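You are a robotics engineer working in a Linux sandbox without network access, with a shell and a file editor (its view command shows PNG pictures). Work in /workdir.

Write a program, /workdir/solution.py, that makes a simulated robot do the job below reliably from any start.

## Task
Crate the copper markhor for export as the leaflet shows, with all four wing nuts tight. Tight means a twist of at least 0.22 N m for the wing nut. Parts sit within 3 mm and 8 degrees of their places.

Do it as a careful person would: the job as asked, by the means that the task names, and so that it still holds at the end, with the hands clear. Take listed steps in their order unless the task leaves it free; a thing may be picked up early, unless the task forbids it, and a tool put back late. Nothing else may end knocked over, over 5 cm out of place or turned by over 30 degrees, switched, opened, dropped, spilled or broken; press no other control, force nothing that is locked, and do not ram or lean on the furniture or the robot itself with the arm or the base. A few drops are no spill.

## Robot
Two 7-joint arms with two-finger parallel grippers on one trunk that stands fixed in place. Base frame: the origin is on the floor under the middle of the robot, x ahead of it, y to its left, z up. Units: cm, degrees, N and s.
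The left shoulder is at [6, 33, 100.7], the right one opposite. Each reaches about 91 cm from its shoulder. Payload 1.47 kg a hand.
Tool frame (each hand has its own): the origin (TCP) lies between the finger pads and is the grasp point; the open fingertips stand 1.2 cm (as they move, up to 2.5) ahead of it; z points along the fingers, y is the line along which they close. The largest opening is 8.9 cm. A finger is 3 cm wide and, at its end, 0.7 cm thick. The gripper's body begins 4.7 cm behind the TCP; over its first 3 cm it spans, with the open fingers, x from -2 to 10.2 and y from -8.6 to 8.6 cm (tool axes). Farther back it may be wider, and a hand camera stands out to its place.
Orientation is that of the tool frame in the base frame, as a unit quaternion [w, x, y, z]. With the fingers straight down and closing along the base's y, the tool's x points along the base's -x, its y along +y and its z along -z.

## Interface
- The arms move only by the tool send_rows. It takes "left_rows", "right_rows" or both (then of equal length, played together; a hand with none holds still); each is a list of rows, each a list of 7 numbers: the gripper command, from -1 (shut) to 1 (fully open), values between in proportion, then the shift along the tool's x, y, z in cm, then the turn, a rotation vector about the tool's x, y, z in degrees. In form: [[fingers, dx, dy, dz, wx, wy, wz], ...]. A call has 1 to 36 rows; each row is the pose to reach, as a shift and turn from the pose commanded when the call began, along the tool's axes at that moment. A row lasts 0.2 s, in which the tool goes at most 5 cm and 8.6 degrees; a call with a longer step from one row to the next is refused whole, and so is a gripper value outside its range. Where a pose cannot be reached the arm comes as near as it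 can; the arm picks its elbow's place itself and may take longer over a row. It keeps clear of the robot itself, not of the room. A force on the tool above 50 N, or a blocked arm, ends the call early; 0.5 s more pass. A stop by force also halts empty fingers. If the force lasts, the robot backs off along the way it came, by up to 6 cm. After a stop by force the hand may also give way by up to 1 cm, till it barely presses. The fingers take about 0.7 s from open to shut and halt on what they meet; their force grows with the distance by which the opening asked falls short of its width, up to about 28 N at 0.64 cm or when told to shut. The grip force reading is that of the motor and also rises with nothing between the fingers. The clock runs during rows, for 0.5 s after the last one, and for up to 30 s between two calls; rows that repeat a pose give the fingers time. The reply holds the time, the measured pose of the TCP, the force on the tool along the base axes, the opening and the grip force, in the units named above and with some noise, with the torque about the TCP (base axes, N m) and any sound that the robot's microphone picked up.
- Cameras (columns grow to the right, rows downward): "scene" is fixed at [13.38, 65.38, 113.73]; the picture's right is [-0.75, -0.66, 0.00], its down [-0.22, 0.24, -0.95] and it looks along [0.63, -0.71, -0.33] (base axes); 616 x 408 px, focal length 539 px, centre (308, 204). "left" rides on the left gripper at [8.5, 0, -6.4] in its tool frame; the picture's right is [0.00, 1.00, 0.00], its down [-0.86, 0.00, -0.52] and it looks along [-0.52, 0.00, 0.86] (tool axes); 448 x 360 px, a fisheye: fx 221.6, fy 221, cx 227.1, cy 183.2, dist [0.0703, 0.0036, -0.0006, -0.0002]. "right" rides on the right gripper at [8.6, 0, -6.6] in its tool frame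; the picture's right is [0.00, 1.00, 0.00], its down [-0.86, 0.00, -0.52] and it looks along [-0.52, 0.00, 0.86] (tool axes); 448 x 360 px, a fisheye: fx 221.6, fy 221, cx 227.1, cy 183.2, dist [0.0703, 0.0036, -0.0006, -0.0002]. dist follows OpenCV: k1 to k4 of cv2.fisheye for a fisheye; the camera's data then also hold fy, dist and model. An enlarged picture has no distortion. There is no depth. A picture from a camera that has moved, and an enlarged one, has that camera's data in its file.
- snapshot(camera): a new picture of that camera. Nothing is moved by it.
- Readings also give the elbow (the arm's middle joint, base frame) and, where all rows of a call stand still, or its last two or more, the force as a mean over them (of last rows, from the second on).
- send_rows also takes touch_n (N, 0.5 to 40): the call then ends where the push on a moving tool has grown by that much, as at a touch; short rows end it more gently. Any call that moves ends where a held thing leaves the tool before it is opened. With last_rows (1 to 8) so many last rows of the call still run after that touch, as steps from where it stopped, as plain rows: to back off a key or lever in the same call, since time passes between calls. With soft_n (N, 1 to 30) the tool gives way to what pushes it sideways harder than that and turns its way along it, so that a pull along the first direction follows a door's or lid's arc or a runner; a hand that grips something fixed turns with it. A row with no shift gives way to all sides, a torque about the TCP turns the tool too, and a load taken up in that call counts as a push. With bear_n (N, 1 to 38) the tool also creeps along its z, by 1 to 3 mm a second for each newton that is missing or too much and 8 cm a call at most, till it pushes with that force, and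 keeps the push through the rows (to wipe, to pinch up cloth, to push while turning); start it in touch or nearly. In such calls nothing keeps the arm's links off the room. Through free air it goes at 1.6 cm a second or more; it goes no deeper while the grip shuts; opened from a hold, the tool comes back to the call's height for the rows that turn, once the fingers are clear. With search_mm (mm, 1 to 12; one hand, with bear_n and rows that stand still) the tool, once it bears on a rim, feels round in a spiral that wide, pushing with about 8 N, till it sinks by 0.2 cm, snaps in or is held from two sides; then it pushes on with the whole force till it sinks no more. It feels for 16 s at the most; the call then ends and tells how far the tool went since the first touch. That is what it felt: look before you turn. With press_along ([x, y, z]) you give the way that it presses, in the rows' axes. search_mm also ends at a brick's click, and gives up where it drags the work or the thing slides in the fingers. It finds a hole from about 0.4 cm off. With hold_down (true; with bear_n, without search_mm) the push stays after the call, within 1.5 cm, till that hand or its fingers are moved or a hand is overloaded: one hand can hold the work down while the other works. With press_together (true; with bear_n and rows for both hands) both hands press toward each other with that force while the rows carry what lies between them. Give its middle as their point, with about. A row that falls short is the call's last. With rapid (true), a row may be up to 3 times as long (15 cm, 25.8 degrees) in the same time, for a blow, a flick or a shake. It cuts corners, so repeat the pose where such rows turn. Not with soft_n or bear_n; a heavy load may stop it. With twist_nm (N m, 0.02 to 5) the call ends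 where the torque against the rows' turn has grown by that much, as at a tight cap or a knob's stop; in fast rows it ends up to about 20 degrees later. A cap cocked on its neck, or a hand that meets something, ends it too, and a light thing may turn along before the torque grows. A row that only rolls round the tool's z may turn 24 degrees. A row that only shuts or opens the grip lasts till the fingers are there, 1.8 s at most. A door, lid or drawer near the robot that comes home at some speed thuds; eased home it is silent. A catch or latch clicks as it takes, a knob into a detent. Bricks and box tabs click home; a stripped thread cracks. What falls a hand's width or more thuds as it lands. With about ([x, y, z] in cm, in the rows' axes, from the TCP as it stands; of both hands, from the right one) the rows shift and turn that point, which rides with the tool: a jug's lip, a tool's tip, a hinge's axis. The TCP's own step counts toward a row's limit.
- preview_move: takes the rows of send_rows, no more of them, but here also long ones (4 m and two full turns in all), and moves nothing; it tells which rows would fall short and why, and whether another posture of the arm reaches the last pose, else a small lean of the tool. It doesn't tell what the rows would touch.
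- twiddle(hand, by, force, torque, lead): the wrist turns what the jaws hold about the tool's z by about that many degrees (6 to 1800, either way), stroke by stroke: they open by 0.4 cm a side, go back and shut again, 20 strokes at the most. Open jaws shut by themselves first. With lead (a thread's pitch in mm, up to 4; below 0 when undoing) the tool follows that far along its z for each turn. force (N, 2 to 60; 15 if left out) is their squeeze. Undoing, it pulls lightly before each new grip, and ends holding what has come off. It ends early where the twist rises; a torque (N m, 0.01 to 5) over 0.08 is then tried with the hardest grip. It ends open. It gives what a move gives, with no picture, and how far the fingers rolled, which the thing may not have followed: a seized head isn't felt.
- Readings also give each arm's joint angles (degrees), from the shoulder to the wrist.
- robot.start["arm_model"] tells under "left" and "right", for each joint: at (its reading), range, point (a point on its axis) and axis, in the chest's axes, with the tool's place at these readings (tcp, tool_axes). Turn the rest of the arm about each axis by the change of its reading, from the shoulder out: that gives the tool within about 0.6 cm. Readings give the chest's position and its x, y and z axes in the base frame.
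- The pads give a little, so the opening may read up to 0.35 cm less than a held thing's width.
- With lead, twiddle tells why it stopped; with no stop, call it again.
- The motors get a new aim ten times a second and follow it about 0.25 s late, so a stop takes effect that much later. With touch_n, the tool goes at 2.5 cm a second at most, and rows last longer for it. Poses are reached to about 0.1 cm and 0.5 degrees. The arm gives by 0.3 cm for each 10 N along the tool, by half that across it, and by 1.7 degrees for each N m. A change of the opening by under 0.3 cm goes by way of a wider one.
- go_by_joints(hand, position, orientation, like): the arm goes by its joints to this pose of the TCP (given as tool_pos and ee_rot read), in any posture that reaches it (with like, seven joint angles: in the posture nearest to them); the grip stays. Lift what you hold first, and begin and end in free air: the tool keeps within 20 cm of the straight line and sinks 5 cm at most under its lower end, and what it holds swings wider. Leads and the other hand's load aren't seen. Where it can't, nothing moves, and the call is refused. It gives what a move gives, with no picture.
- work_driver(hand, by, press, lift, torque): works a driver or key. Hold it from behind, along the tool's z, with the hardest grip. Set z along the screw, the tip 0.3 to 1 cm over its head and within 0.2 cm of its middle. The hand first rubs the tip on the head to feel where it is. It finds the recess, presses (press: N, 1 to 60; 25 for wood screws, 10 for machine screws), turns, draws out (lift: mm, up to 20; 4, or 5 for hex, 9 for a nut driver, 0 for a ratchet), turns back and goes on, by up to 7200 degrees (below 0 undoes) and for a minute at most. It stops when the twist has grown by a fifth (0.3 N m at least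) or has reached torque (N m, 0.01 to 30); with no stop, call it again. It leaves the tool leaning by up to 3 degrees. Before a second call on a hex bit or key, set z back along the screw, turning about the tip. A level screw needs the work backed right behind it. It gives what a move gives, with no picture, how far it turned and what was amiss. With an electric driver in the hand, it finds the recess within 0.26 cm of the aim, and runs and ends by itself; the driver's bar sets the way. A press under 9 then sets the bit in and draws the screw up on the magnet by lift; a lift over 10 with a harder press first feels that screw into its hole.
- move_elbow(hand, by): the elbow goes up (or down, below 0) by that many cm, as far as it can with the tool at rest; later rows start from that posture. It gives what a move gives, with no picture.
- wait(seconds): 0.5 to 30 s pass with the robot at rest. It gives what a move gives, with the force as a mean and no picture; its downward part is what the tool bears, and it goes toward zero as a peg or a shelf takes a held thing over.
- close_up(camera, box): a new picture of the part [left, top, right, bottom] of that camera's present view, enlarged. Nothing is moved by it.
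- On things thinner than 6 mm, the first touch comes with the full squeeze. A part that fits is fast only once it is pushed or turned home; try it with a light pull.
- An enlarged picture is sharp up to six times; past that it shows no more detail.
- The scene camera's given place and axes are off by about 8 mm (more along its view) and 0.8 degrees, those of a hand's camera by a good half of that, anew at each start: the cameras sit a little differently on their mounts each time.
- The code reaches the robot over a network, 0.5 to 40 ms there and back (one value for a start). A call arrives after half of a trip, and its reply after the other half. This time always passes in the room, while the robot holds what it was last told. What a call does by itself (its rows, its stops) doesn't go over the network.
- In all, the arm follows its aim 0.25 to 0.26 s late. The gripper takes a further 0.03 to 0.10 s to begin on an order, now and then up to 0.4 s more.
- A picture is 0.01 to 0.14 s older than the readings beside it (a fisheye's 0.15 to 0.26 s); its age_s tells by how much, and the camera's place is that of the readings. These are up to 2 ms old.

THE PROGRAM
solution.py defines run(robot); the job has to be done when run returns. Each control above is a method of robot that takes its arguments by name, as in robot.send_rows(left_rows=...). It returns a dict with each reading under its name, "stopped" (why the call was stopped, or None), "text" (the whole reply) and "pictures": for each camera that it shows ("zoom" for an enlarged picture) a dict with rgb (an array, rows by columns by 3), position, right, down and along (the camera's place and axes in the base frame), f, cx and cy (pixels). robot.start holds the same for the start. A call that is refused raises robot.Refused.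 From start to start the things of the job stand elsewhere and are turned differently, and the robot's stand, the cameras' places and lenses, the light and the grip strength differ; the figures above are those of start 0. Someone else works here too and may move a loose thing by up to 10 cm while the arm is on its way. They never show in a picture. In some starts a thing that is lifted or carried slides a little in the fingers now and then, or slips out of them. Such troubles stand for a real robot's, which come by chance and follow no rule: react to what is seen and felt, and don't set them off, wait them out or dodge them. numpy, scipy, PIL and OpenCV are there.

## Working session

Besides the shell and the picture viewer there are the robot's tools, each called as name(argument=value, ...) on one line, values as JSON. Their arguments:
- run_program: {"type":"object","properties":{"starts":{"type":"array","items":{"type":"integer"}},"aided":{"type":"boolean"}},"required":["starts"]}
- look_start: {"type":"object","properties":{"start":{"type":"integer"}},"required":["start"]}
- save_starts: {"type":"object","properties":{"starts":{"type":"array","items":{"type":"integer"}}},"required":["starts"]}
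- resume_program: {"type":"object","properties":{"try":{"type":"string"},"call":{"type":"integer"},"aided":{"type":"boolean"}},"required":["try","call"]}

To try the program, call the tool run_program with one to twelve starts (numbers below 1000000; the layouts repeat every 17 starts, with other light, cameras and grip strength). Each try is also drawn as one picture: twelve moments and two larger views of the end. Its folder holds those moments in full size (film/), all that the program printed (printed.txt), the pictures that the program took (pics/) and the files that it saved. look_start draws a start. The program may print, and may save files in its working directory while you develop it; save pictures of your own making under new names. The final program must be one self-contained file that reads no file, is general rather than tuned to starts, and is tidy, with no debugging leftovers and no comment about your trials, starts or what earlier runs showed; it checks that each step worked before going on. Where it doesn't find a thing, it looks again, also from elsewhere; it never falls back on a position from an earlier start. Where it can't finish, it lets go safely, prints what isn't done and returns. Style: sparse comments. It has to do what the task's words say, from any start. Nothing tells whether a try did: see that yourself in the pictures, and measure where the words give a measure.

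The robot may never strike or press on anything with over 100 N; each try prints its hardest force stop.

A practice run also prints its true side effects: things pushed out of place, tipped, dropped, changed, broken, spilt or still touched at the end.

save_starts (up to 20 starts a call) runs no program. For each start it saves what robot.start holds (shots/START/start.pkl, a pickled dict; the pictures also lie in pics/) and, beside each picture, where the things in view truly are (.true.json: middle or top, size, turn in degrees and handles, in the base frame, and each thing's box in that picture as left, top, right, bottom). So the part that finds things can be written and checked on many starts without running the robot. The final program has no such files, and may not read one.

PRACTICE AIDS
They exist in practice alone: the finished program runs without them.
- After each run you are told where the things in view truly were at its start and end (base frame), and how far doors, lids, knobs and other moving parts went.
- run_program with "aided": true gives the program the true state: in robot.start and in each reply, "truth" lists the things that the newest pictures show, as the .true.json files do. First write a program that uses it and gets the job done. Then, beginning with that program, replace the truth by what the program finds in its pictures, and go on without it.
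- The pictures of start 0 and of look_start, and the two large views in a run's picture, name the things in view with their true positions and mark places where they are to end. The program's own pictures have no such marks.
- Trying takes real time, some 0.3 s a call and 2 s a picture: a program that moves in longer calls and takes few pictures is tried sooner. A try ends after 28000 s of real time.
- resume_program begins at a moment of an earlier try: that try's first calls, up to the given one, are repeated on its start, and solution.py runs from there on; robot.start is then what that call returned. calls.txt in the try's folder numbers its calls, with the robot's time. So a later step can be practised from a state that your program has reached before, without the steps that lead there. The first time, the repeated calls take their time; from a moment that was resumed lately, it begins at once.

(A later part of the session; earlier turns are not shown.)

```bash
cd /workdir && cat src/f_bench.py
```

```text
# ---------------------------------------------------------------- finding things

MARKHOR_REST = pose((0, 0, 2.0)) @ inverse(pose(turn=(5.66, 3.03, 0)))
COUNTS = {"lid": 1, "foam": 1, "markhor": 1, "post": 4, "long slat": 4, "short slat": 4, "wing nut": 4}
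LEAST_SCORE = {"pallet": 0.25, "lid": 0.3, "foam": 0.3, "markhor": 0.5, "post": 0.3, "long slat": 0.48,
               "short slat": 0.5, "wing nut": 0.12}
CLEAR_SHARE = dict.fromkeys(COUNTS, 0.7) | {"markhor": 0.47, "foam": 0.55, "lid": 0.55, "wing nut": 0.75}
CELL = {"wing nut": 0.1, "lid": 0.3, "markhor": 0.25}
STANDPOINTS = (-0.45, 0.2), (0.35, 0.2), (0, -0.45), (0, 0.7), (-0.7, -0.5), (0.6, -0.5)
FREE = 0.6, 0.6, 0.6, 8, 8, 8


def level_slack(T):
    """The freedom of a thing that rests on something, in its own axes."""
    R = abs(T[:3, :3].T)
    return np.r_[R @ (0.6, 0.6, 0.05), R @ (0, 0, 5)]


def standing(kind):
    return MARKHOR_REST if kind == "markhor" else np.eye(4)


def ways_to_lie(kind):
    """Poses in which a part may end after a fall: on the table, on other things or leaning on them."""
    floors = {"foam": (0, FLOOR), "markhor": (0, FLOOR, 3.6), "post": (0, FLOOR), "lid": (0, 1.2, LID_TOP),
              "wing nut": (0, LID_TOP)}.get(kind, (0, FLOOR, FLOOR + TIER))
    fallen = {"post": [((0, 90, 0), floor) for floor in (0, 2.4, 4)] + [((0, 60, 0), 0)],
              "wing nut": [((90, 0, 0), floor) for floor in floors]}.get(kind, [])
    if "slat" in kind:
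        fallen = [((90, 0, 0), floor) for floor in (0, 0.9, 2.4, 3.7, 6.5)] + [((45, 0, 0), 0), ((89, 10, -10), 0)]
    return [lifted(standing(kind), floor) for floor in floors] + [SHAPES[kind].resting(*way) for way in fallen]


class Bench:
    """What stands where, and the looking that finds it out."""

    def __init__(self, robot):
        self.rig = Rig(robot)
        self.left, self.right = self.rig.arms["left"], self.rig.arms["right"]
        self.table = self.crate = self.bias = None
        self.loose, self.built = [], []

    def other(self, arm):
        return self.right if arm is self.left else self.left

    def nearer_arm(self, point):
        return min(self.left, self.right, key=lambda arm: norm(arm.shoulder[:2] - point[:2]))

    def things(self, but=None):
        for thing in self.built:
            thing.pose = self.crate @ thing.place
        return [t for t in (Thing("pallet", self.crate), *self.built, *self.loose) if t is not but]

    def fitted(self, kind):
        return [thing for thing in self.built if thing.kind == kind]

    def missing(self, kind):
        return COUNTS[kind] - sum(t.kind == kind for t in self.things())

    def screens(self, near, but=None):
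        return [(t.shape.boxes, t.pose) for t in self.things(but) if apart(t.pose, near) < 22]

    def aloft(self, arm, T):
        """The pose, raised so that the hand is clear of everything on the table."""
        lowest = apply(T, corners_of(hand_boxes(OPEN)))[:, 2].min()
        return arm.reachable(lifted(T, max(self.table + 17 - lowest, 0)))

    def rise(self, arm):
        high = self.aloft(arm, arm.pose)
        if high[2, 3] > arm.pose[2, 3] + 1:
            arm.travel(high)

    def park(self, arm):
        """Out of the way, with the hand's camera on the middle of the table."""
        rest = moved(pointing(125 * arm.sign, -35), arm.shoulder + [32, 0, 0])
        if apart(arm.pose, rest) > 2 and not arm.held:
            if self.table:
                self.rise(arm)
            arm.swing(rest)
            arm.jaws(OPEN)

    def fly(self, arm, goal, opening=OPEN):
        """Takes the empty hand to the pose, by way of free air."""
        self.rise(arm)
        high = self.aloft(arm, goal)
        arm.swing(high)
        arm.jaws(opening)
        if apart(high, goal) > 0.1:
            arm.travel(goal)

    def look(self, arm, point, distance, azimuth=0, tilt=31, lean=0):
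        self.park(self.other(arm))
        self.fly(arm, self.aloft(arm, arm.viewpoint(point, distance, azimuth, tilt, lean)) if self.built else
                 arm.reachable(arm.viewpoint(point, distance, azimuth, tilt, lean)))
        self.rig.rest()

    def find_pallet(self):
        """Finds the pallet and the table's height."""
        self.park(self.left)
        arm, views = self.right, []
        for x, y in (66, -12), (54, 2), (74, -28), (70, 10):
            arm.swing(moved(pointing(0, 31), (x, y, arm.shoulder[2])))
            self.rig.rest()
            views.append(arm.camera.take())
            if len(views) < 2:
                continue
            chart = Chart(views, (72, -4), (26, 30), 0.3)
            found = [chart.candidates("pallet", flat(z=z), 1)[0] for z in arm.shoulder[2] - np.arange(21, 33, 1.5)]
            score, T = max(found, key=lambda one: one[0])
            note("pallet", score, T)  #D
            if score > LEAST_SCORE["pallet"]:
                self.table, self.crate = T[2, 3], flat(*T[:3, 3], wrap(yaw_of(T), 180))
                return
        raise Trouble("the pallet was not found")

    def calibrate(self, arm):
        """Learns from the pallet how the hand's camera sits, and its colours; gives the pallet's pose."""
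        pallet, views = SHAPES["pallet"], []
        for azimuth, tilt, lean in (0, 31, 0), (0, 52, 0), (-50, 35, 0), (50, 20, -22), (-20, 45, 15), (25, 40, 0):
            self.look(arm, apply(self.crate, (0, 0, 3)), 28, arm.sign * azimuth, tilt, arm.sign * lean)
            views.append(arm.camera.take(apply(self.crate, 0.8 * pallet.corners)))
            if len(views) < 4:
                continue
            arm.camera.error, T = np.eye(4), self.crate
            for reach in 1.3, 0.4:
                T, shares = fit(pallet, T, views, (1, 1, 1, 0, 0, 2), reach, mount=(0.6, 0.6, 1, 0.6, 0.6, 0.6))
            note("calibrate", arm.side, T, shares, arm.camera.error)  #D
            if shares.mean() > 0.75:
                deck = apply(T, np.dstack([*np.mgrid[-4:5, -6:7], np.full((9, 13), FLOOR)]))
                colour = np.median(views[0].sample(views[0].pixels(deck)).reshape(-1, 3), 0)
                arm.camera.gain = arm.camera.gain * np.float32([185, 158, 98]) / colour
                return T
        raise Trouble(f"the {arm.side} camera could not be set up on the pallet")

    def overlaps(self, thing, axes=3):
        """Whether the thing would lie in a known one or, with two axes, over it."""
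        inner = apply(thing.pose, thing.shape.inner)
        gaps = np.min([other.gap(inner, axes) for other in self.things(thing)], 0)
        return np.mean(gaps < (0.2 if axes == 3 else 0.5)) > 0.3

    def possible(self, thing):
        """Whether the thing could lie so: on the table or on something, and in nothing."""
        hull = apply(thing.pose, thing.shape.hull[:, :3])
        height = (hull[:, 2] - thing.shape.hull[:, 3]).min() - self.table
        borne = height < 1.3 or any(other.gap(hull).min() < 1 for other in self.things(thing))
        return height > -0.6 and borne and not self.overlaps(thing)

    def overview(self, arm, middle, half, standpoints):
        views = []
        for dx, dy in standpoints:
            self.look(arm, (middle[0] + dx * half[0], middle[1] + arm.sign * dy * half[1], self.table), 36)
            views.append(arm.camera.take())
        return views

    def survey(self, arm, kinds, middle, half):
        """Adds the parts of these kinds that stand in the area."""
        views = []
        for standpoints in STANDPOINTS[:3], STANDPOINTS[3:]:
            if any(self.missing(kind) for kind in kinds):
                views += self.overview(arm, middle, half, standpoints)
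            for kind in filter(self.missing, kinds):
                chart = Chart(views, middle, half, CELL.get(kind, 0.15))
                for score, T in chart.candidates(kind, lifted(standing(kind), self.table), 18):
                    thing = Thing(kind, T)
                    if score > LEAST_SCORE[kind] and self.missing(kind) and not self.overlaps(thing, 2):
                        thing.pose, shares = fit(thing.shape, T, views, level_slack(T), 0.4)
                        note("found", kind, score, shares.mean(), thing.pose)  #D
                        if shares.mean() > 0.36:
                            self.loose.append(thing)

    def guesses(self, views, kind, middle, half, hints):
        """Unknown parts of the kind that the views may show, however they lie, with their worth; the best first."""
        chart, found = Chart(views, middle[:2], half, CELL.get(kind, 0.15)), []
        things = [Thing(kind, hint.pose, True) for hint in hints if hint.kind == kind]
        for rest in ways_to_lie(kind):
            likely = (Thing(kind, T, True) for score, T in chart.candidates(kind, lifted(rest, self.table), 14)
                      if score > LEAST_SCORE[kind] / 2)
            things += itertools.islice(filter(self.possible, likely), 3)
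        for thing in things:
            screens = self.screens(thing.pose)
            thing.pose, shares = fit(thing.shape, thing.pose, views, FREE, 0.7, screens)
            if len(shares) > 1 and self.possible(thing):
                purity = np.mean([view.purity(thing.shape, thing.pose, screens) for view in views])
                found.append((shares.mean() * min(purity + 0.3, 1), thing))
        return sorted(found, key=lambda guess: -guess[0])

    def examine(self, arm, guess):
        """Looks closely where a part seems to be, and adds what is there."""
        middle, views = guess.middle, []
        radius = norm(np.ptp(guess.shape.bounds, axis=0)) / 2 + 1.5
        for azimuth, tilt, lean in (0, 31, 0), (0, 58, 0), (35, 35, 22):
            self.look(arm, middle, 27, arm.bearing(middle) + arm.sign * azimuth, tilt, arm.sign * lean)
            views.append(arm.camera.take(middle + radius * np.r_[np.eye(3), -np.eye(3)]))
        for worth, thing in self.guesses(views, guess.kind, middle, (radius + 2,) * 2, [guess])[:1]:
            note("examine", thing.kind, worth, thing.middle, tilt_of(thing.pose))  #D
            [show(view, thing.kind, thing.pose, tag=str(k)) for k, view in enumerate(views[:2])]  #D
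            if worth > CLEAR_SHARE[thing.kind]:
                self.loose.append(thing)

    def hunt(self, point, hints=()):
        """Looks round the point for what has moved or is missing."""
        arm, half = self.nearer_arm(point), (20, 20)
        views = self.overview(arm, point, half, STANDPOINTS[:3])
        for thing in [t for t in self.loose if norm(t.middle[:2] - point[:2]) < 18]:
            screens = self.screens(thing.pose, thing)
            if fit(thing.shape, thing.pose, views, level_slack(thing.pose), 0.4, screens)[1].max() < 0.5:
                note("gone", thing.kind, thing.middle)  #D
                self.loose.remove(thing)
                hints = [*hints, thing]
        for kind in filter(self.missing, COUNTS):
            seen = []
            for worth, guess in self.guesses(views, kind, point, half, hints):
                fresh = all(norm(guess.middle - middle) > 2 for middle in seen) and not self.overlaps(guess)
                if worth > 0.3 and fresh and len(seen) < 2 + self.missing(kind) and self.missing(kind):
                    note("guess", kind, worth, guess.middle, tilt_of(guess.pose))  #D
                    seen.append(guess.middle)
                    self.examine(arm, guess)

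    def check(self, arm, thing):
        """Measures a loose part from where the hand is, and so sees that it is still there."""
        self.rig.rest()
        view = arm.camera.take(apply(thing.pose, thing.shape.corners))
        screens = self.screens(thing.pose, thing)
        T, (share,) = fit(thing.shape, thing.pose, [view], level_slack(thing.pose), 0.6, screens)
        note("check", thing.kind, share, inverse(thing.pose) @ T)  #D
        show(view, thing.kind, T)  #D
        if share < 0.55:
            raise Trouble(f"the {thing.kind} is not where it was")
        thing.pose = T

    def fit_crate(self, arm, slack, before=None, bias=np.eye(4)):
        shape = SHAPES["pallet"]
        for thing in self.built:
            if thing.kind not in ("markhor", "wing nut"):
                shape = shape.joined(thing.shape, thing.place, seen=thing.kind in ("post", "lid"))
        view = arm.camera.take(apply(self.crate, shape.corners))
        view.given = bias @ view.given
        screens = [(before.shape.boxes, before.pose)] if before else []
        T, share = refit(shape, self.crate, [view], slack, 0.55, screens)
        note("crate", arm.side, share, T)  #D
        show(view, shape, T, screens)  #D
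        if share < 0.42:
            raise Trouble("the crate is not where it was")
        return T

    def level(self, T):
        """The crate's pose as it stands on the table."""
        return flat(*T[:2, 3], np.clip(T[2, 3], self.table - 0.12, self.table + 0.12), yaw_of(T))

    def look_at_crate(self, arm):
        """Measures the crate from above, where it may also have moved or sit on something."""
        middle = apply(self.crate, (0, 0, 4))
        self.look(arm, middle, 28, tilt=38)
        try:
            T = self.fit_crate(arm, (0.5, 0.5, 0.3, 1, 1, 2))
        except Trouble:
            chart = Chart(self.overview(arm, middle, (20, 20), STANDPOINTS[:3]), middle[:2], (22, 22), 0.3)
            kind, place = ("lid", flat(0, 0, LID_SEAT, 90)) if self.fitted("lid") else ("pallet", np.eye(4))
            T = chart.candidates(kind, lifted(place, self.table), 1)[0][1] @ inverse(place)
            yaw = yaw_of(self.crate)
            self.crate = flat(*T[:3, 3], yaw + wrap(yaw_of(T) - yaw, 180))
            self.look(arm, apply(self.crate, (0, 0, 4)), 28, tilt=38)
            T = self.fit_crate(arm, (0.5, 0.5, 0.3, 1, 1, 2))
        self.crate = T
        if SHAPES["pallet"].misfit(T, self.level(T))[2] < 0.35:
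            self.crate = self.level(T)
            self.measure_crate(arm)

    def measure_crate(self, arm, before=None):
        self.crate = self.level(self.fit_crate(arm, (0.5, 0.5, 0.1, 0, 0, 2), before))

    def watch(self, arm, before=None):
        """Measures the crate from both hands, and so how their cameras differ."""
        self.measure_crate(arm, before)
        self.bias = self.crate @ inverse(self.fit_crate(self.other(arm), (0.5,) * 6, before))

    def both_views(self, arm, thing, close):
        """Pictures of a part at the crate from both hands. From close by, only the parked one sees the crate whole."""
        self.rig.rest()
        if close:
            self.crate = self.fit_crate(self.other(arm), (0.5, 0.5, 0, 0, 0, 2), thing, self.bias)
        else:
            self.watch(arm, thing)
        views = [hand.camera.take(apply(thing.pose, thing.shape.corners)) for hand in (arm, self.other(arm))]
        views[1].given = self.bias @ views[1].given
        return views

    def tie(self, views, rod, before):
        """Makes the crate and the second view agree with where the first one sees the rod."""
        screens = [(before.shape.boxes, before.pose)]
        (own, a), (other, b) = (refit(ROD, rod, [view], (0.3, 0.3, 0, 0, 0, 0), 0.6, screens) for view in views)
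        note("rod", a, b, (own - rod)[:3, 3], (other - rod)[:3, 3])  #D
        [show(view, ROD, T, screens, "rod") for view, T in zip(views, (own, other))]  #D
        if min(a, b) > 0.45 and max(apart(own, rod), apart(other, rod)) < 0.8:
            self.crate = moved(self.crate, (own - rod)[:3, 3])
            views[1].given = moved(views[1].given, (own - other)[:3, 3])

    def sight(self, thing, views, slack, others=()):
        """Measures a part at the crate."""
        screens, clear = self.screens(thing.pose, thing), CLEAR_SHARE[thing.kind]
        T, share = refit(thing.shape, thing.pose, views, slack, clear, screens, others)
        note("sight", thing.kind, share, inverse(thing.pose) @ T)  #D
        [show(view, thing.kind, T, screens) for view in views]  #D
        if share < 0.7 * clear:
            raise Trouble(f"the {thing.kind} is not seen where it should be")
        thing.pose = T
```

```bash
cd /workdir && cat src/g_hands.py
```

```text
# ---------------------------------------------------------------- handling things

class Grip:
    """The tool's pose in a thing's axes. With a skew, the thing turns into the jaws as they shut."""

    def __init__(self, point, width, tilt=0, cost=0, spread=1.2, azimuth=0, lean=0, skew=None):
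        self.width, self.opening, self.cost, self.skew = width, min(width + spread, OPEN), cost, skew
        self.hold = moved(pointing(azimuth, tilt, lean), point) @ pose((0, 0, -fingertip(width)))
        self.aim = self.hold if skew is None else skew @ self.hold

    def slid(self, hold):
        """The nearest hold that the flat pads allow."""
        off = inverse(self.hold) @ hold
        return self.hold @ pose(off[:3, 3] * (1, 0, 1), turn_of(off) * (0, 1, 0))


def slat_grips(half):
    return [Grip((x, 0, 1.7), 0.59, 0, (half - x) / 30 + abs(lean) / 50, 1.4 + abs(lean) / 40,
                 skew=pose((0, 0, 2.4), (lean, 0, 0)) @ pose((0, 0, -2.4)) if lean else None)
            for x in np.arange(half - 3.2, 0, -0.5) for lean in range(-48, 49, 4)]


def edge_grips(half, sign):
    """Grips across the width of a slat that lies flat, which leave room for the other hand."""
    return [Grip((x, -sign * (0.24 - 1.5 * sine(abs(tilt))), TIER / 2), 2.66, 0, abs(x) / 30 + abs(tilt) / 40,
                 azimuth=tilt, lean=-90 * sign) for x in np.arange(half - 7, 3 - half, -1) for tilt in (0, -12, 12)]


# For each kind: the usual hand, grips, the height from which it has to fit closely, how it may
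# lie in the hand, the force that seats it, and how far it may end off (x, y, height, angle).
Handling = namedtuple("Handling", "side grips entry slack force limits")
HANDLING = {
    "foam": Handling("right", [Grip((x, 0, 0.4 + 1.5 * sine(tilt)), 5.6, tilt, abs(x - 0.4) / 20 + tilt / 200, 1.0)
                               for x in np.arange(-3.5, 4, 0.5) for tilt in (10, 16, 22, 28)],
                     FLOOR + 1, (0.5, 0.1, 0.5, 0.5, 5, 0.5), 4, (0.3, 0.3, 0.4, 7)),
    "markhor": Handling("right", [Grip((-1.95, 4.37, -0.96 + 1.5 * sine(tilt)), 6.5, tilt, abs(tilt - 16) / 100, 1.3,
                                       azimuth) for tilt in (10, 16, 22) for azimuth in (0, 180)],
                        6.6, (0.5, 0.5, 0.5, 8, 8, 8), 2.5, (0.3, 0.3, 0.7, 7)),
    "post": Handling("left", [Grip((0, 0, 5.2), 2.58, tilt, tilt / 200) for tilt in (0, 8, 15, 22, 30)],
                     ROD_TOP, (0.3, 0.1, 0.3, 1, 3, 1), 5, (0.6, 0.6, 0.6, 7)),
    "long slat": Handling("left", slat_grips(8.6), LID_SEAT, (0.5, 0.1, 0.5, 2, 5, 0.7), 5, (1.5, 0.5, 0.6, 7)),
    "short slat": Handling("left", slat_grips(5.6), LID_SEAT, (0.5, 0.1, 0.5, 2, 5, 0.7), 5, (1.5, 0.5, 0.6, 7)),
    "lid": Handling("right", [Grip((3, 0, 1.1 + 1.5 * sine(abs(tilt)) + 2 * sine(abs(lean))), 2.72, tilt,
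                                   abs(tilt) / 150 + abs(lean) / 40, 1.6, lean=lean)
                              for tilt in range(-30, 31, 10) for lean in range(-8, 9, 4)],
                    ROD_TOP, (0.3, 0.1, 0.3, 2, 4, 1), 5, (0.6, 0.6, 0.5, 7)),
    "wing nut": Handling("right", [Grip((0, 0, 0.35), 1.41)],
                         ROD_TOP, (0.3, 0.1, 0.2, 0.5, 1.5, 8), 4, (0.6, 0.6, 0.7, 180)),
}

# Grips with which a fallen or distant part is stood on a free spot, and its lean when it is let go.
RIGHTING = {
    "post": [([Grip((np.sign(tilt) * (1.1 - 1.5 * sine(90 - tilt)), 0, 4.5), 2.58, tilt, abs(tilt - 50) / 400)
               for tilt in (-45, -35, 50, 60)], (0, 0, 0))],
    "wing nut": [([Grip((0, 0.55, 2), 3.36, 90, azimuth=90)], (-28, 0, 0)),
                 ([Grip((1.5 * sine(90 - tilt) - 0.5, 0, 0.12 + 1.5 * sine(tilt)), 1.41, tilt,
                        (tilt + abs(yaw)) / 200, 1.2 + abs(yaw) / 25, skew=flat(yaw=yaw) if yaw else None)
                   for tilt in (0, 15, 30) for yaw in range(-50, 51, 25)], (0, 0, 0))],
}

# A slat's way into the grooves: shift toward the hand, shift sideways, heights of the far and the near end.
SWEEP = [(0.12, -0.25, 0.35, 1.25), (0.12, -0.25, 0.05, 0.95), (0.12, 0.25, -0.55, 0.35),
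         (0, 0.15, -0.8, 0.1), (0, -0.15, -1.25, -0.35), (0, 0, -1.6, -1.6)]

ON_TOP = "lid", "wing nut"
Plan = namedtuple("Plan", "arm thing turn grip goal")


class Handler(Bench):
    def __init__(self, robot):
        super().__init__(robot)
        self.spots, self.fixtures, self.misses = [], [], []

    def obstacles(self, but):
        return np.concatenate([np.c_[apply(t.pose, t.shape.hull[:, :3]), t.shape.hull[:, 3]] for t in self.things(but)])

    def room(self, tool, width, balls):
        """The gap between the hand and the obstacles, at this pose and on its way there."""
        boxes = hand_boxes(width)
        gap = apply(tool, corners_of(boxes))[:, 2].min() - self.table + 0.3
        for T in *(lifted(tool, rise) for rise in (0, 1.5, 3, 5)), tool @ pose((0, 0, -4)):
            points = apply(inverse(T), balls[:, :3])
            near = ((points > (-7, -9, -25)) & (points < (12, 9, 4.5))).all(1)
            if near.any() and gap > -0.3:
                gap = min(gap, -(depth_in(points[near], boxes) + balls[near, 3]).max())
        return gap

    def roomiest(self, arm, poses, hold, width, rise, balls):
        """The index of the pose at which the hand has most room, and that room; grips that failed count against it."""
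        merits = [-9]
        for tool in (T @ hold for T in poses):
            cost = abs(arm.roll(tool)) / 3000 + 0.4 * sum(apart(tool, miss) < 1 for miss in self.misses)
            merits.append(min(self.room(tool, width, balls), 0.7) - cost if arm.can_take(tool, rise) else -9)
        return np.argmax(merits) - 1, max(merits)

    def choose(self, arms, thing, grips, goals, rise=2):
        """The best way for the first arm that can to take the thing to one of the goals."""
        best, plan, balls = -np.inf, None, self.obstacles(thing)
        starts = [thing.pose @ turn for turn in thing.shape.turns]
        grips = sorted((grip for grip in grips if grip.skew is None or thing.upright), key=lambda grip: grip.cost)
        for arm, grip in itertools.product(arms, grips):
            if plan and (plan.arm is not arm or 0.7 - grip.cost <= best):
                break
            i, room = self.roomiest(arm, starts, grip.aim, grip.opening, 3, balls)
            if room > -0.15 and room - grip.cost > best:
                j, end_room = self.roomiest(arm, goals, grip.hold, grip.width + 0.9, rise, balls)
                room = min(room, end_room + 0.2)
                if room > -0.15 and room - grip.cost > best:
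                    best, plan = room - grip.cost, Plan(arm, thing, thing.shape.turns[i], grip, goals[j])
        plan and note("choose", thing.kind, plan.arm.side, plan.grip.aim, plan.goal, best + plan.grip.cost)  #D
        return plan

    def free_places(self, thing, rest):
        """Poses at which the thing has room on the table, on spots where other parts stood at first."""
        balls = np.concatenate([apply(t.pose, np.r_[t.shape.hull[:, :3], t.shape.inner])
                                for t in self.things(thing) + self.fixtures])
        tree = cKDTree(balls[:, :2])
        places = [flat(*spot, self.table, yaw) @ rest for spot in self.spots for yaw in range(0, 360, 30)]
        return [T for T in places if tree.query(apply(T, thing.shape.hull[:, :3])[:, :2])[0].min() > 2.5]

    def grasp(self, plan):
        arm, thing, turn, grip, _ = plan
        thing.pose = thing.pose @ turn
        self.park(self.other(arm))
        self.fly(arm, arm.reachable(thing.pose @ grip.aim @ pose((0, 0, -6))), grip.opening)
        self.check(arm, thing)
        goal = thing.pose @ grip.aim
        before = goal @ pose((0, 0, -3))
        arm.travel(before)
        arm.settle(before, within=0.1)
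        if arm.push(goal, 5) < 0.3:
            arm.jaws(0)
        note("gripped", thing.kind, arm.width, inverse(goal) @ arm.pose, arm.read("contact_force"))  #D
        if arm.grip > -1 or abs(arm.width - grip.width) > 0.15 + 0.1 * grip.width:
            self.misses.append(goal)
            arm.jaws(grip.opening)
            arm.go(before, 1.5)
            raise Trouble(f"the {thing.kind} was not gripped")
        arm.held, arm.clasp, arm.hold = thing, grip, grip.slid(grip.hold @ inverse(goal) @ arm.pose)

    def pick(self, plan):
        self.grasp(plan)
        plan.arm.travel(plan.arm.reachable(lifted(plan.arm.pose, 2.2)), 1.5)

    def carry(self, arm, goal):
        """Takes the held thing to the goal, no higher than it has to go."""
        thing, end = arm.held, goal @ arm.hold
        if norm((arm.pose - end)[:2, 3]) < 1 and norm(turn_of(inverse(end) @ arm.pose)) < 10:
            return arm.travel(end)
        load = np.r_[apply(inverse(arm.hold), thing.shape.hull[:, :3]), corners_of(hand_boxes(arm.width))]
        balls, way, needs = self.obstacles(thing), [], []
        tree = cKDTree(balls[:, :2])
        for s in np.linspace(0, 1, 41):
            T = arm.between(arm.pose, end, s, max(s - 0.25, 0) / 0.75)
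            T[2, 3] = self.table + 2.2 - (apply(T, load)[:, 2].min() - T[2, 3])
            for _ in range(2):
                T = arm.reachable(T)
                points = apply(T, load)
                pairs = tree.sparse_distance_matrix(cKDTree(points[:, :2]), 2.5, output_type="ndarray")
                T = lifted(T, np.max(balls[pairs["i"], 2:].sum(1) + 1.3 - points[pairs["j"], 2], initial=0))
            way.append(T)
            needs.append(T[2, 3])
        needs = maximum_filter1d([max(needs[0], arm.pose[2, 3]), *needs[1:-1], max(needs[-1], end[2, 3])], 3)
        heights = np.minimum(np.maximum.accumulate(needs), np.maximum.accumulate(needs[::-1])[::-1])
        way = [arm.reachable(lifted(T, z - T[2, 3])) for T, z in zip(way, heights)]
        if way[0][2, 3] > arm.pose[2, 3] + 0.3:
            arm.travel(way[0], 3)
        arm.follow(way, 3)
        arm.arrived(way[-1])
        if apart(arm.pose, end) > 0.3:
            arm.travel(end, 3)

    def release(self, arm, rise=3):
        if arm.held:
            arm.held.pose = arm.load
        arm.jaws(arm.width + 1)
        arm.travel(arm.reachable(lifted(arm.pose, rise)), 2)

    def set_down(self, arm, goal):
        thing = arm.held
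        self.carry(arm, lifted(goal, 1.2))
        arm.push(lifted(goal @ arm.hold, -0.3), 3)
        self.release(arm)
        thing.pose, thing.strayed = goal, True

    def let_go(self, arm):
        """Puts down what the hand holds, on a free spot if it can, and rises."""
        if arm.held in self.loose:
            places = self.free_places(arm.held, standing(arm.held.kind))
            index, room = self.roomiest(arm, places, arm.hold, arm.width + 1, 2, self.obstacles(arm.held))
            if room > -0.15:
                self.set_down(arm, places[index])
        if arm.held:
            arm.push(lifted(arm.pose, self.table + 2.5 - arm.pose[2, 3]), 4)
        if arm.grip == -1 and arm.width > 0.15:
            self.release(arm)
        self.rise(arm)

    def hand_over(self, slat, goals, rise):
        """Takes a slat that lies flat by its edges and passes it to the other hand; gives that hand's plan."""
        half = slat.shape.bounds[1, 0]
        grip = Grip((half - 3.2, 0, 1.7), 0.59, spread=2)
        nearer = self.nearer_arm(slat.middle)
        for giver in nearer, self.other(nearer):
            taker = self.other(giver)
            meeting = pose(self.crate[:3, 3] + (2, 21 * giver.sign, 13), (45 * giver.sign, 0, 0))
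            first = self.choose([giver], slat, edge_grips(half, giver.sign), [meeting], 0)
            index, room = self.roomiest(taker, goals, grip.hold, grip.width + 0.9, rise, self.obstacles(slat))
            if first and room > -0.35:
                second = Plan(taker, slat, np.eye(4), grip, goals[index])
                self.pick(first)
                self.carry(giver, meeting)
                slat.pose = giver.load
                self.fly(taker, slat.pose @ grip.hold @ pose((0, 0, -14)))
                self.grasp(second)
                giver.jaws(giver.width + 1.5)
                giver.travel(giver.pose @ pose((0, 0, -7)), 2)
                self.park(giver)
                return second

    def stand_up(self, thing):
        """Moves a part that cannot be used as it lies to a free spot, upright; tells whether there was a way."""
        nearer = self.nearer_arm(thing.middle)
        for grips, lean in RIGHTING.get(thing.kind, []):
            rest = thing.shape.resting(lean)
            plan = self.choose([nearer, self.other(nearer)], thing, grips, self.free_places(thing, rest))
            if plan:
                self.pick(plan)
                self.set_down(plan.arm, plan.goal)
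                thing.pose = plan.goal @ inverse(rest)
                if any(lean):
                    self.loose.remove(thing)
                    self.examine(plan.arm, thing)
                return True
        return False

    def pull(self, thing, veer):
        """Draws a part nearer, with the fingertips on its top."""
        arm = self.nearer_arm(thing.middle)
        hull = apply(thing.pose, thing.shape.hull[:, :3])
        spot = (hull[norm(hull - arm.shoulder).argmin()] + thing.middle) / 2
        spot[2] = hull[:, 2].max() + 1.5
        way = (self.home[:3, 3] + (-15, 25 * arm.sign, 0) - thing.middle) * (1, 1, 0)
        way = apply(flat(yaw=veer), unit(way) * min(norm(way), 6))
        tools = [moved(pointing(arm.bearing(spot), tilt), spot) @ pose((0, 0, -fingertip(0))) for tilt in (24, 36, 48)]
        tool = next((T for T in tools if arm.can_take(lifted(T, -2), 3)), None)
        if tool is None:
            raise Impasse(f"the {thing.kind} is out of reach")
        self.park(self.other(arm))
        self.fly(arm, tool, 0)
        self.check(arm, thing)
        arm.push(lifted(tool, hull[:, 2].min() + 0.6 - spot[2]), 4)
        arm.go(moved(arm.pose, way), 1, bear_n=6, press_along=(-arm.pose[2, :3]).tolist())
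        note("pulled", arm.pose[:3, 3] - tool[:3, 3], arm.read("contact_force"))  #D
        thing.pose = moved(thing.pose, way)
        self.loose.remove(thing)
        self.hunt(thing.middle, [thing])

    def measure_held(self, arm, close, rod=None):
        """Measures the crate, and how the tool now sits on the thing that it holds."""
        thing, arm.hold = arm.held, arm.clasp.slid(arm.hold)
        thing.pose = arm.load
        views = self.both_views(arm, thing, close)
        if rod is not None:
            self.tie(views, self.crate @ rod, thing)
        pitched = [arm.pose @ pose(turn=(0, sign * pitch, 0)) @ inverse(arm.hold)
                   for pitch in (5, 10, 16, 24) for sign in SIGNS]
        self.sight(thing, views, HANDLING[thing.kind].slack, pitched)
        arm.hold = inverse(thing.pose) @ arm.pose

    def sits(self, thing, place):
        off = thing.shape.misfit(thing.pose, self.crate @ place)
        norm(off[:2]) < 3 and note("  off", thing.kind, off)  #D
        return (off < HANDLING[thing.kind].limits).all()

    def thread(self, arm, mouth, side):
        """Dips a slat's far end and sweeps each end in turn over its groove; tells whether both went in."""
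        slat = arm.held
        half = slat.shape.bounds[1, 0]
        way = [mouth @ pose((u, side * v, (far + near) / 2), (0, np.degrees((far - near) / 2 / half), 0)) @ arm.hold
               for u, v, far, near in SWEEP]
        arm.settle(way[0], apply(inverse(arm.hold), (-half, 0, 0)), 0.08)
        arm.follow(way[1:], 0.25, touch_n=6)
        note("swept", inverse(mouth) @ arm.load, arm.read("contact_force"))  #D
        self.measure_held(arm, close=True)
        ends = apply(inverse(mouth) @ slat.pose, [(-half, 0, 0), (half, 0, 0)])
        note("ends", ends)  #D
        return (ends[:, 2] < -0.3).all() and (abs(ends[:, 1]) < 0.6).all()

    def lower(self, arm, goal, force, search):
        """Lowers the held thing to the goal, feeling for the hole where it is told to; tells whether it got there."""
        below = lifted(goal @ arm.hold, -0.5)
        for _ in range(3):
            left = arm.push(below, force) - 0.5
            note("down", inverse(goal) @ arm.load, arm.read("contact_force"))  #D
            if left < 0.25 or not search or not arm.feel_in(3, 3):
                break
        return left < 0.25 or not search and left < 0.6 and arm.push(below, 2 * force) < 0.85

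    def seat(self, arm, place):
        """Brings the held thing into its place."""
        thing = arm.held
        kind, handling = thing.kind, HANDLING[thing.kind]
        drop = handling.entry - place[2, 3]
        for side in 1, -1, 1, -1, 1:
            self.carry(arm, lifted(self.crate @ place, drop + 0.8))
            self.measure_held(arm, kind in ON_TOP, flat(*place[:2, 3]) if kind == "wing nut" else None)
            goal = self.crate @ place
            if "slat" in kind:
                entered = self.thread(arm, lifted(goal, drop), side)
                down = entered and self.lower(arm, flat(*thing.pose[:2, 3], goal[2, 3], yaw_of(thing.pose)), 5, False)
            else:
                arm.settle(lifted(goal @ arm.hold, drop + 0.4), inverse(arm.hold)[:3, 3])
                down = self.lower(arm, goal, handling.force, search=handling.entry == ROD_TOP)
            if down and kind in ON_TOP:
                self.measure_held(arm, close=True)
                down = self.sits(thing, place)
            if down:
                return
            arm.travel(lifted(arm.pose, goal[2, 3] + drop + 0.8 - arm.load[2, 3]), 1.5)
        raise Trouble(f"the {kind} does not go into its place")
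```

```bash
cd /workdir && cat src/h_job.py src/i_run.py src/z_dev.py; cat ed.py off.py nuts.py
```

```text
# ---------------------------------------------------------------- the job

LEAFLET = [("foam", flat(0, 0, FLOOR)), ("markhor", flat(0, -0.58, 5.6)),
           *[("post", flat(*corner, FLOOR)) for corner in CORNERS[::-1]],
           *[step for z in (FLOOR, FLOOR + TIER) for step in
             [("long slat", flat(side * ROD_X, 0, z, 90)) for side in SIGNS] +
             [("short slat", flat(0, side * ROD_Y, z)) for side in SIGNS]],
           ("lid", flat(0, 0, LID_SEAT, 90)),
           *[("wing nut", flat(*CORNERS[k], LID_TOP + 0.35)) for k in (0, 3, 1, 2)]]
WORKPLACE = flat(-18.2)
SEARCH_AREAS = (-12, 22), (6, 27), (-10, 0), (-12, -24), (4, -28), (-8, 38), (-8, -40), (8, 5)
TIGHT = 0.36


class Job(Handler):
    def __init__(self, robot):
        super().__init__(robot)
        self.home = self.wanted = None
        self.tight = 0

    def look_round(self):
        self.find_pallet()
        self.crate = self.home = self.calibrate(self.right)
        self.table = self.crate[2, 3]
        middle = self.crate[:2, 3]
        self.survey(self.right, ("foam", "markhor"), middle + (-15, 0), (14, 24))
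        self.survey(self.right, ("lid", "wing nut"), middle + (-3, -28), (24, 22))
        self.left.offset = (self.crate - self.calibrate(self.left))[:3, 3]
        self.survey(self.left, ("post", "long slat", "short slat"), middle + (-3, 27), (26, 22))
        self.spots = [thing.middle[:2] for thing in self.loose if "slat" not in thing.kind]
        self.fixtures = [Thing(t.kind, t.pose) for t in self.things() if t.kind == "pallet" or "slat" in t.kind]

    def stock(self, kind):
        """The loose parts of the kind, those that have strayed first; searches the table if there is none."""
        areas = list(SEARCH_AREAS)
        side = self.rig.arms[HANDLING[kind].side].sign
        while not any(thing.kind == kind for thing in self.loose):
            if not areas:
                raise Impasse(f"a {kind} was not found")
            dx, dy = areas.pop(0)
            self.hunt(self.home[:3, 3] + (dx, side * dy, 0))
        things = [thing for thing in self.loose if thing.kind == kind]
        return sorted(things, key=lambda thing: (not thing.strayed, apart(thing.pose, self.crate)))

    def fetch(self, kind, place):
        """Takes a part in hand in such a way that it can go to the place; gives the plan."""
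        handling = HANDLING[kind]
        usual, rise = self.rig.arms[handling.side], handling.entry - place[2, 3] + 1
        for veer in 0, 0, 30, -30, 0:
            goals = [self.crate @ place @ turn for turn in SHAPES[kind].turns if tilt_of(turn) < 1]
            things = self.stock(kind)
            for thing in things:
                self.wanted = thing
                plan = self.choose([usual, self.other(usual)], thing, handling.grips, goals, rise)
                if plan:
                    if kind in ON_TOP:
                        self.look_at_crate(plan.arm)
                        self.watch(plan.arm)
                    self.pick(plan)
                elif "slat" in kind:
                    plan = self.hand_over(thing, goals, rise)
                if plan:
                    return plan
                if self.stand_up(thing):
                    break
            else:
                self.wanted = things[0]
                self.pull(things[0], veer)
        raise Trouble(f"there is no way to grip the {kind}")

    def install(self, kind, place):
        thing = next((t for t in self.stock(kind) if self.sits(t, place)), None)
        if not thing:
            arm, thing, _, _, goal = self.fetch(kind, place)
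            x, y, z = place[:3, 3]
            yaw = yaw_of(place) + round(wrap(yaw_of(goal) - yaw_of(self.crate @ place)) / 90) * 90
            if kind == "wing nut":
                z, yaw = ROD_TOP - 0.6, arm.bearing(goal[:3, 3]) + 110 - yaw_of(self.crate)
            self.seat(arm, flat(x, y, z, yaw))
            self.release(arm, max(HANDLING[kind].entry - z + 0.8, 3))
            thing.pose = self.crate @ flat(x, y, z, yaw)
            self.sight(thing, self.both_views(arm, thing, kind in ON_TOP), (0.3, 0.3, 0.5, 3, 3, 3))
            if not self.sits(thing, place):
                raise Trouble(f"the {kind} does not sit in its place")
        self.loose.remove(thing)
        self.built.append(thing)
        thing.place, self.wanted, self.tight = place, None, 0

    def take_back(self, thing):
        """Counts a part as loose again."""
        self.built.remove(thing)
        self.loose.append(thing)
        thing.strayed, self.wanted = True, thing

    def review_markhor(self, arm):
        """Sees whether the markhor, after a jolt, still lies in its place."""
        for markhor in self.fitted("markhor"):
            self.look_at_crate(arm)
            self.take_back(markhor)
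            markhor.pose = self.crate @ markhor.place
            self.sight(markhor, self.both_views(arm, markhor, close=False), (0.5, 0.5, 0.3, 5, 5, 8))
            if self.sits(markhor, markhor.place):
                self.install("markhor", markhor.place)

    def move_both(self, shift, count):
        t = np.arange(1, count + 1) / count
        rows = {f"{arm.side}_rows": [[arm.grip, *(np.array(shift) @ arm.pose[:3, :3] * s).tolist(), 0, 0, 0]
                                     for s in t * t * (3 - 2 * t)] for arm in (self.left, self.right)}
        if self.rig.call("send_rows", **rows):
            raise Trouble("the pallet met something")

    def draw_near(self):
        """Lifts the pallet out of its cleats by two rods and sets it down within easy reach."""
        grips = {self.left: Grip((-ROD_X, ROD_Y, 6.5), 0.6, azimuth=-10),
                 self.right: Grip((ROD_X, -ROD_Y, 7), 0.6, 22, azimuth=14)}
        goals = {}
        for arm, grip in grips.items():
            self.look_at_crate(arm)
            goals[arm] = self.crate @ grip.hold
        for arm in self.right, self.left:
            self.fly(arm, goals[arm], 3)
            arm.settle(goals[arm], within=0.08)
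        self.left.grip = self.right.grip = -1
        self.move_both((0, 0, 0), 1)
        note("rods", self.left.width, self.right.width)  #D
        if any(abs(arm.width - 0.6) > 0.2 for arm in grips):
            raise Trouble("the pallet's rods were not gripped")
        pallet, shift = Thing("pallet", self.crate), (self.home @ WORKPLACE - self.crate)[:3, 3] * (1, 1, 0)
        for arm in grips:
            arm.held, arm.hold = pallet, inverse(self.crate) @ arm.pose
        try:
            self.move_both((0, 0, 1.3), 5)
            self.move_both(shift, 18)
            self.move_both((0, 0, -1.3), 8)
        finally:
            self.crate = self.level(self.left.load)
        for arm in grips:
            arm.grip, arm.held = -0.3, None
        self.move_both((0, 0, 0), 1)
        self.move_both((0, 0, 7), 5)
        self.review_markhor(self.right)

    def sight_nut(self, arm, nut):
        """Measures a nut on its rod, whichever way its wings point."""
        self.rig.rest()
        start = self.crate @ nut.place
        view = arm.camera.take(apply(start, 1.3 * nut.shape.corners))
        fits = [fit(nut.shape, start @ flat(0, 0, z, yaw), [view], (0.08, 0.08, 0.4, 0, 0, 10), 0.4)
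                for z in (-0.3, 0.3) for yaw in range(0, 180, 20)]
        T, shares = max(fits, key=lambda one: one[1].mean())
        note("nut", shares, inverse(start) @ T)  #D
        show(view, nut.kind, T)  #D
        if shares.mean() < 0.55:
            self.take_back(nut)
            raise Trouble("a wing nut is not on its rod")
        return T

    def hold_crate(self, arm):
        """Presses on the lid's end, so that the crate does not turn with a nut."""
        spot = apply(self.crate, (0, 8.3 * arm.sign, LID_TOP + 1.5))
        tool = moved(pointing(yaw_of(self.crate), 0, -30 * arm.sign), spot) @ pose((0, 0, -fingertip(0)))
        self.fly(arm, tool, 0)
        arm.push(lifted(tool, -2), 3)
        arm.send([[arm.grip] + [0] * 6] * 8, bear_n=8, hold_down=True, press_along=(-arm.pose[2, :3]).tolist())
        note("holding", arm.pose[:3, 3] - tool[:3, 3], arm.read("contact_force"))  #D

    def nip(self, arm):
        """Turns in small steps for as long as the nut resists; tells whether it got tight."""
        for step in range(25):
            arm.spin(3, 1.5)
            twist = arm.read("wrist_torque")[2]
            if twist > TIGHT - 0.08:
                twist = arm.twist()
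            note("step", arm.roll(arm.pose), twist, arm.width)  #D
            if twist > TIGHT or step > 8 and twist < 0.06:
                break
        return twist > TIGHT

    def screw_down(self, arm, axis, fresh):
        """Turns the nut under the open hand till it is tight; gives how far it was turned."""
        turned = 0
        for stroke in range(26):
            starting = fresh and stroke < 2
            arm.go(moved(pointing(yaw_of(arm.pose)), axis + (0, 0, 0.25 * starting)), 1.5, still=1)
            arm.jaws(0)
            if not 1.2 < arm.width < 2.2:
                raise Trouble("the wing nut was not gripped by its hub")
            roll = arm.roll(arm.pose)
            tight = stroke == 0 and not fresh and self.nip(arm)
            while not tight and arm.roll(arm.pose) > -55:
                stopped = arm.spin(arm.roll(arm.pose) + 70, 15, twist_nm=0.15, **({"bear_n": 1.5} if starting else {}))
                note("stroke", arm.pose[:3, 3] - axis, arm.roll(arm.pose), arm.width, arm.read("contact_force"))  #D
                tight = stopped and self.nip(arm)
            turned += roll - arm.roll(arm.pose)
            arm.jaws(4.4)
            if tight:
                return turned
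            arm.spin(-180, 20)
        raise Trouble("the wing nut does not get tight")

    def tighten(self, nut):
        """Runs the nut down and tightens it, and counts the nuts in a row that were tight already."""
        arm = self.left if nut.place[1, 3] > 0 else self.right
        self.look_at_crate(arm)
        top = apply(self.crate @ nut.place, (0, 0, 7))
        self.fly(arm, moved(pointing(arm.bearing(top) + 30), top), 4.4)
        T = self.sight_nut(arm, nut)
        fresh = T[2, 3] > self.crate[2, 3] + LID_TOP + 0.35
        yaw = yaw_of(arm.pose) + wrap(yaw_of(T) - yaw_of(arm.pose), 180)
        on_lid = moved(pointing(yaw), (*T[:2, 3], self.crate[2, 3] + LID_TOP + fingertip(4.4)))
        arm.travel(lifted(on_lid, 2.5))
        self.hold_crate(self.other(arm))
        left = arm.push(lifted(on_lid, -0.6), 3) - 0.6
        note("lid felt", left)  #D
        if left > 0.6:
            raise Trouble("the fingers met something at the wing nut")
        turned = self.screw_down(arm, on_lid[:3, 3] + (0, 0, left + 0.6), fresh)
        self.tight = self.tight + 1 if turned < 45 and not fresh else 0
        for hand in arm, self.other(arm):
            hand.travel(lifted(hand.pose, 4), 2)
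        self.built.append(self.built.pop(self.built.index(nut)))

    def put_back(self):
        """Carries the crate by its handle back between the cleats."""
        arm = self.right
        self.look_at_crate(arm)
        grips = [Grip((0, 0, LID_SEAT + 1.1 + 1.5 * sine(tilt)), 2.72, tilt, azimuth=90, lean=lean)
                 for tilt in range(10, 41, 5) for lean in (0, 4, -4)]
        grip = next((g for g in grips if all(arm.can_take(T @ g.hold, 5) for T in (self.home, self.crate))), grips[-3])
        goal = self.crate @ grip.hold
        self.fly(arm, goal @ pose((0, 0, -3)), 4.3)
        arm.settle(goal @ pose((0, 0, -3)), within=0.1)
        arm.push(goal, 5)
        arm.jaws(0)
        if abs(arm.width - grip.width) > 0.4:
            raise Trouble("the crate's handle was not gripped")
        arm.held, arm.hold = Thing("pallet", self.crate), inverse(self.crate) @ arm.pose
        try:
            arm.travel(lifted(arm.pose, 1.8), 1)
            arm.travel(lifted(self.home @ arm.hold, 1.8), 2)
        finally:
            self.crate = self.level(arm.load)
        self.rig.rest()
        self.crate = arm.load
        arm.hold = inverse(self.fit_crate(arm, (0.5, 0.5, 0.5, 1, 1, 2))) @ arm.pose
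        self.crate = self.home
        for x, y in sorted(itertools.product((0, -0.25, 0.25), repeat=2), key=norm):
            goal = self.home @ flat(x, y) @ arm.hold
            arm.settle(lifted(goal, 1.2), inverse(arm.hold)[:3, 3], 0.08)
            left = arm.push(lifted(goal, -0.5), 12) - 0.5
            note("set", arm.pose[:3, 3] - goal[:3, 3], arm.read("contact_force"))  #D
            if left < 0.3:
                break
        arm.jaws(4.3)
        arm.travel(arm.pose @ pose((0, 0, -4)), 1.5)
        self.look_at_crate(arm)
        note("home", inverse(self.home) @ self.crate)  #D
        if not self.stands_at(self.home, 1):
            raise Trouble("the crate does not stand between its cleats")

    def stands_at(self, goal, within):
        return (SHAPES["pallet"].misfit(self.crate, goal) < (within, within, 0.4, 20)).all()

    def to_fit(self):
        return [(kind, place) for kind, place in LEAFLET if all(thing.place is not place for thing in self.built)]

    def advance(self):
        """Does the first thing that is not done yet; tells whether there was one."""
        steps = self.to_fit()
        if steps and len(self.built) == 2 and steps[0][0] == "post" and not self.stands_at(self.home @ WORKPLACE, 3):
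            self.draw_near()
        elif steps:
            self.install(*steps[0])
        elif self.tight < 4:
            self.tighten(self.fitted("wing nut")[0])
        elif not self.stands_at(self.home, 1):
            self.put_back()
        else:
            return False
        return True

    def recover(self):
        """Frees both hands, then looks where the crate and the parts are now."""
        for arm in self.left, self.right:
            self.let_go(arm)
        lost, self.wanted = self.wanted, None
        self.look_at_crate(self.nearer_arm(self.crate[:3, 3]))
        if lost in self.loose:
            self.loose.remove(lost)
            self.hunt(lost.middle, [lost])
        if len(self.built) <= 6:
            self.review_markhor(self.right)

    def work(self):
        self.look_round()
        setbacks = 0
        for _ in range(70):
            try:
                if setbacks:
                    self.recover()
                if not self.advance():
                    return
                setbacks = 0
                save_state(self)  #D
            except Trouble as trouble:
                print(f"Setback: {trouble}.")
                note("TROUBLE", trouble)  #D
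                setbacks += 1
                if setbacks > 6:
                    raise
        raise Impasse("there were too many setbacks")

    def stand_clear(self):
        for arm in self.left, self.right:
            try:
                if self.table:
                    self.let_go(arm)
                self.park(arm)
            except Trouble:
                arm.jaws(OPEN)

    def not_done(self):
        steps = [f"fitting the {kind}" for kind in dict(self.to_fit())]
        if self.tight < 4:
            steps.append("tightening the wing nuts")
        if self.home is not None and not self.stands_at(self.home, 1):
            steps.append("putting the crate back")
        return ", ".join(steps)


def run(robot):
    job = Job(robot)
    try:
        job.work()
        print("The markhor is crated and all four wing nuts are tight.")
    except (Trouble, Impasse) as reason:
        print(f"Stopped because {reason}. Not done: {job.not_done()}.")
    job.stand_clear()
# DEV
import pickle, time as _time, os
_SHOTS=[]; _T0=_time.time(); _N=[0]
def _fmt(a):
    if isinstance(a,np.ndarray) and a.shape==(4,4): return '<%.2f %.2f %.2f|%.1f %.1f %.1f>'%(*a[:3,3],*turn_of(a))
    if isinstance(a,np.ndarray): return '['+' '.join('%.2f'%v for v in a.ravel())+']'
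    if isinstance(a,(float,np.floating)): return '%.2f'%a
    return str(a)[:150]
def note(*a):
    with open('notes.txt','a') as f: print(_N[0],*map(_fmt,a),file=f)
def show(view,kind,T,screens=(),tag=''):
    im=np.clip(view.image*view.camera.gain,0,255).astype(np.uint8); S=SHAPES[kind] if isinstance(kind,str) else kind; kind=kind if isinstance(kind,str) else 'crate'
    X=apply(T,S.outline(apply(inverse(T),view.eye))[0]); X=X[view.shows(X,screens)]
    for u in view.pixels(X): cv2.circle(im,tuple(int(v) for v in np.round(u*16)),11,(255,0,255),-1,cv2.LINE_AA,4)
    os.makedirs('show',exist_ok=True); cv2.imwrite('show/%04d_%s_%s.jpg'%(_N[0],kind.replace(' ',''),view.camera.name[0]+tag),im[...,::-1])
_take=Camera.take
def _take2(self,points=None):
    v=_take(self,points); os.makedirs('views',exist_ok=True)
    pickle.dump(dict(P=_LAST[0],name=self.name,error=self.error,gain=self.gain,screens=v.screens,given=v.given),open('views/%04d.pkl'%_N[0],'wb')); return v
Camera.take=_take2
_LAST=[None]
class _Proxy:
    def __init__(s,r,start): s.r=r; s.start=start; s.Refused=r.Refused
    def __getattr__(s,name):
        def f(**k):
            r=getattr(s.r,name)(**k); _N[0]+=1
            if r.get('pictures'): _LAST[0]=list(r['pictures'].values())[0]
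            if r.get('truth'): s.truth=r['truth']
            if 'out of reach' in r['text']: note('  ~ out of reach')
            if (r.get('stopped') and 'by as much as was asked' not in r['stopped']) or 'sound' in r['text'].lower() or 'heard' in r['text'].lower(): note('  ~',(r.get('stopped') or '').split(';')[0][11:],[l for l in r['text'].split('\n') if 'sound' in l.lower() or 'heard' in l.lower()])
            with open('texts.txt','a') as g: print(_N[0],name,{a:b for a,b in k.items() if 'rows' not in a},r['text'].replace('\n',' | '),file=g)
            return r
        return f
def save_state(job):
    th=lambda t:(t.kind,t.pose,t.strayed,t.place)
    pickle.dump(dict(table=job.table,crate=job.crate,home=job.home,bias=job.bias,spots=job.spots,loose=[th(t) for t in job.loose],built=[th(t) for t in job.built],fixtures=[th(t) for t in job.fixtures],cams={k:(a.camera.error,a.camera.gain,a.offset) for k,a in job.rig.arms.items()},reading={k:v for k,v in job.rig.reading.items() if k!='pictures'}),open('state_%d.pkl'%_N[0],'wb'))
    note('== %d built; real %.0f s, clock %.0f'%(len(job.built),_time.time()-_T0,job.rig.reading['clock']))
def make_job(robot):
    pickle.dump(robot.start,open('start.pkl','wb')); _DROP['rng']=np.random.default_rng(seed_of(robot)); return Job(_Proxy(robot,robot.start))
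def dev(f):
    import traceback
    try: f()
    except Exception as t:
        note('FAILED',type(t).__name__,t); print('FAILED',t); open('trace.txt','w').write(traceback.format_exc())
_DROP={'in':None,'want':{},'p':1.0,'rows':22}
_send=Arm.send
def _send2(self,rows,**o):
    if _DROP['in'] is not None and _DROP.get('arm') is self:
        if self.grip>-1 or o or not self.held: _DROP['want'][_DROP['kind']]+=1; _DROP['in']=None
        elif _DROP['in']<len(rows):
            k=_DROP['in']; _DROP['in']=None; g=float(np.clip(2*(self.width+0.7)/OPEN-1,-1,1))
            rows=[list(r) for r in rows[:k+4]]
            for r in rows[k:]: r[0]=g
            thing,self.held=self.held,None
            self.rig.call('send_rows',**{f'{self.side}_rows':rows}); self.rig.call('send_rows',**{f'{self.side}_rows':[[g]+[0]*6]*2}); self.grip=g
            thing.pose=self.load; note('FORCED DROP',thing.kind,thing.pose); raise Trouble(f"forced drop of the {thing.kind}")
        else: _DROP['in']-=len(rows)
    return _send(self,rows,**o)
Arm.send=_send2
_grasp=Handler.grasp
def _grasp2(self,plan):
    _grasp(self,plan); k=plan.thing.kind
    if _DROP['want'].get(k,0)>0 and not plan.thing.strayed and _DROP['rng'].random()<(1 if COUNTS[k]==1 else _DROP['p']):
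        _DROP['want'][k]-=1; _DROP.update(arm=plan.arm,kind=k); _DROP['in']=int(_DROP['rng'].integers(2,_DROP['rows']))
Handler.grasp=_grasp2
def seed_of(robot): return int(robot.start['pictures']['scene']['rgb'].sum())
A,B,C,D,E,F,G,H=['/workdir/src/'+n+'.py' for n in('a_geom','b_parts','c_vision','d_find','e_arm','f_bench','g_hands','h_job')]
def sub(path,old,new,count=1):
    s=open(path).read(); assert old in s,(path,old); open(path,'w').write(s.replace(old,new,count))
def between(path,start,end,new):
    s=open(path).read(); a=s.index(start); b=s.index(end,a) if end else len(s); open(path,'w').write(s[:a]+new+s[b:])
# offline harness: a Job without a robot, from a saved state
import sys,pickle,glob,time
src=''.join(open(f).read() for f in sorted(glob.glob('/workdir/src/[a-h]_*.py'))); exec(src)
exec(open('/workdir/dv.py').read().split("except FileNotFoundError: pass\n")[1])
def job_at(run,n):
    class R: start=pickle.load(open(f'/workdir/runs/{run}/start.pkl','rb')); Refused=KeyError
    job=Job(R); S=pickle.load(open(f'/workdir/runs/{run}/state_{n}.pkl','rb'))
    def th(k,T,s,p):
        t=Thing(k,T,s); t.place=None if p is None else min((q for kk,q in LEAFLET if kk==k),key=lambda q:apart(q,p)); return t
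    job.table,job.crate,job.home,job.bias,job.spots=[S[k] for k in('table','crate','home','bias','spots')]
    job.loose,job.built,job.fixtures=[[th(*t) for t in S[k]] for k in('loose','built','fixtures')]
    for k,(e,g,o) in S['cams'].items(): a=job.rig.arms[k]; a.camera.error,a.camera.gain,a.offset=e,g,o
    job.rig.reading=S['reading']; return job
def views(run,*ns): return [lv(f'/workdir/runs/{run}/views/{n:04d}.pkl') for n in ns]
import sys,re
for d in sys.argv[1:]:
    line=''
    for l in open(f'runs/{d}/notes.txt'):
        p=l.split()
        if p[1]=='step': line+=' %d'%round(float(p[3])*100)
        elif p[1]=='stroke':
            v=re.findall(r'-?\d+\.\d+',l); line+=' S[%s,w%s]'%(int(float(v[3])),v[4][:3]) if float(v[3])>-60 else ' S'
        elif line and p[1] in('==','TROUBLE','FAILED'): print(p[0],line,'|',' '.join(p[1:8]) if p[1]!='==' else ''); line=''
```

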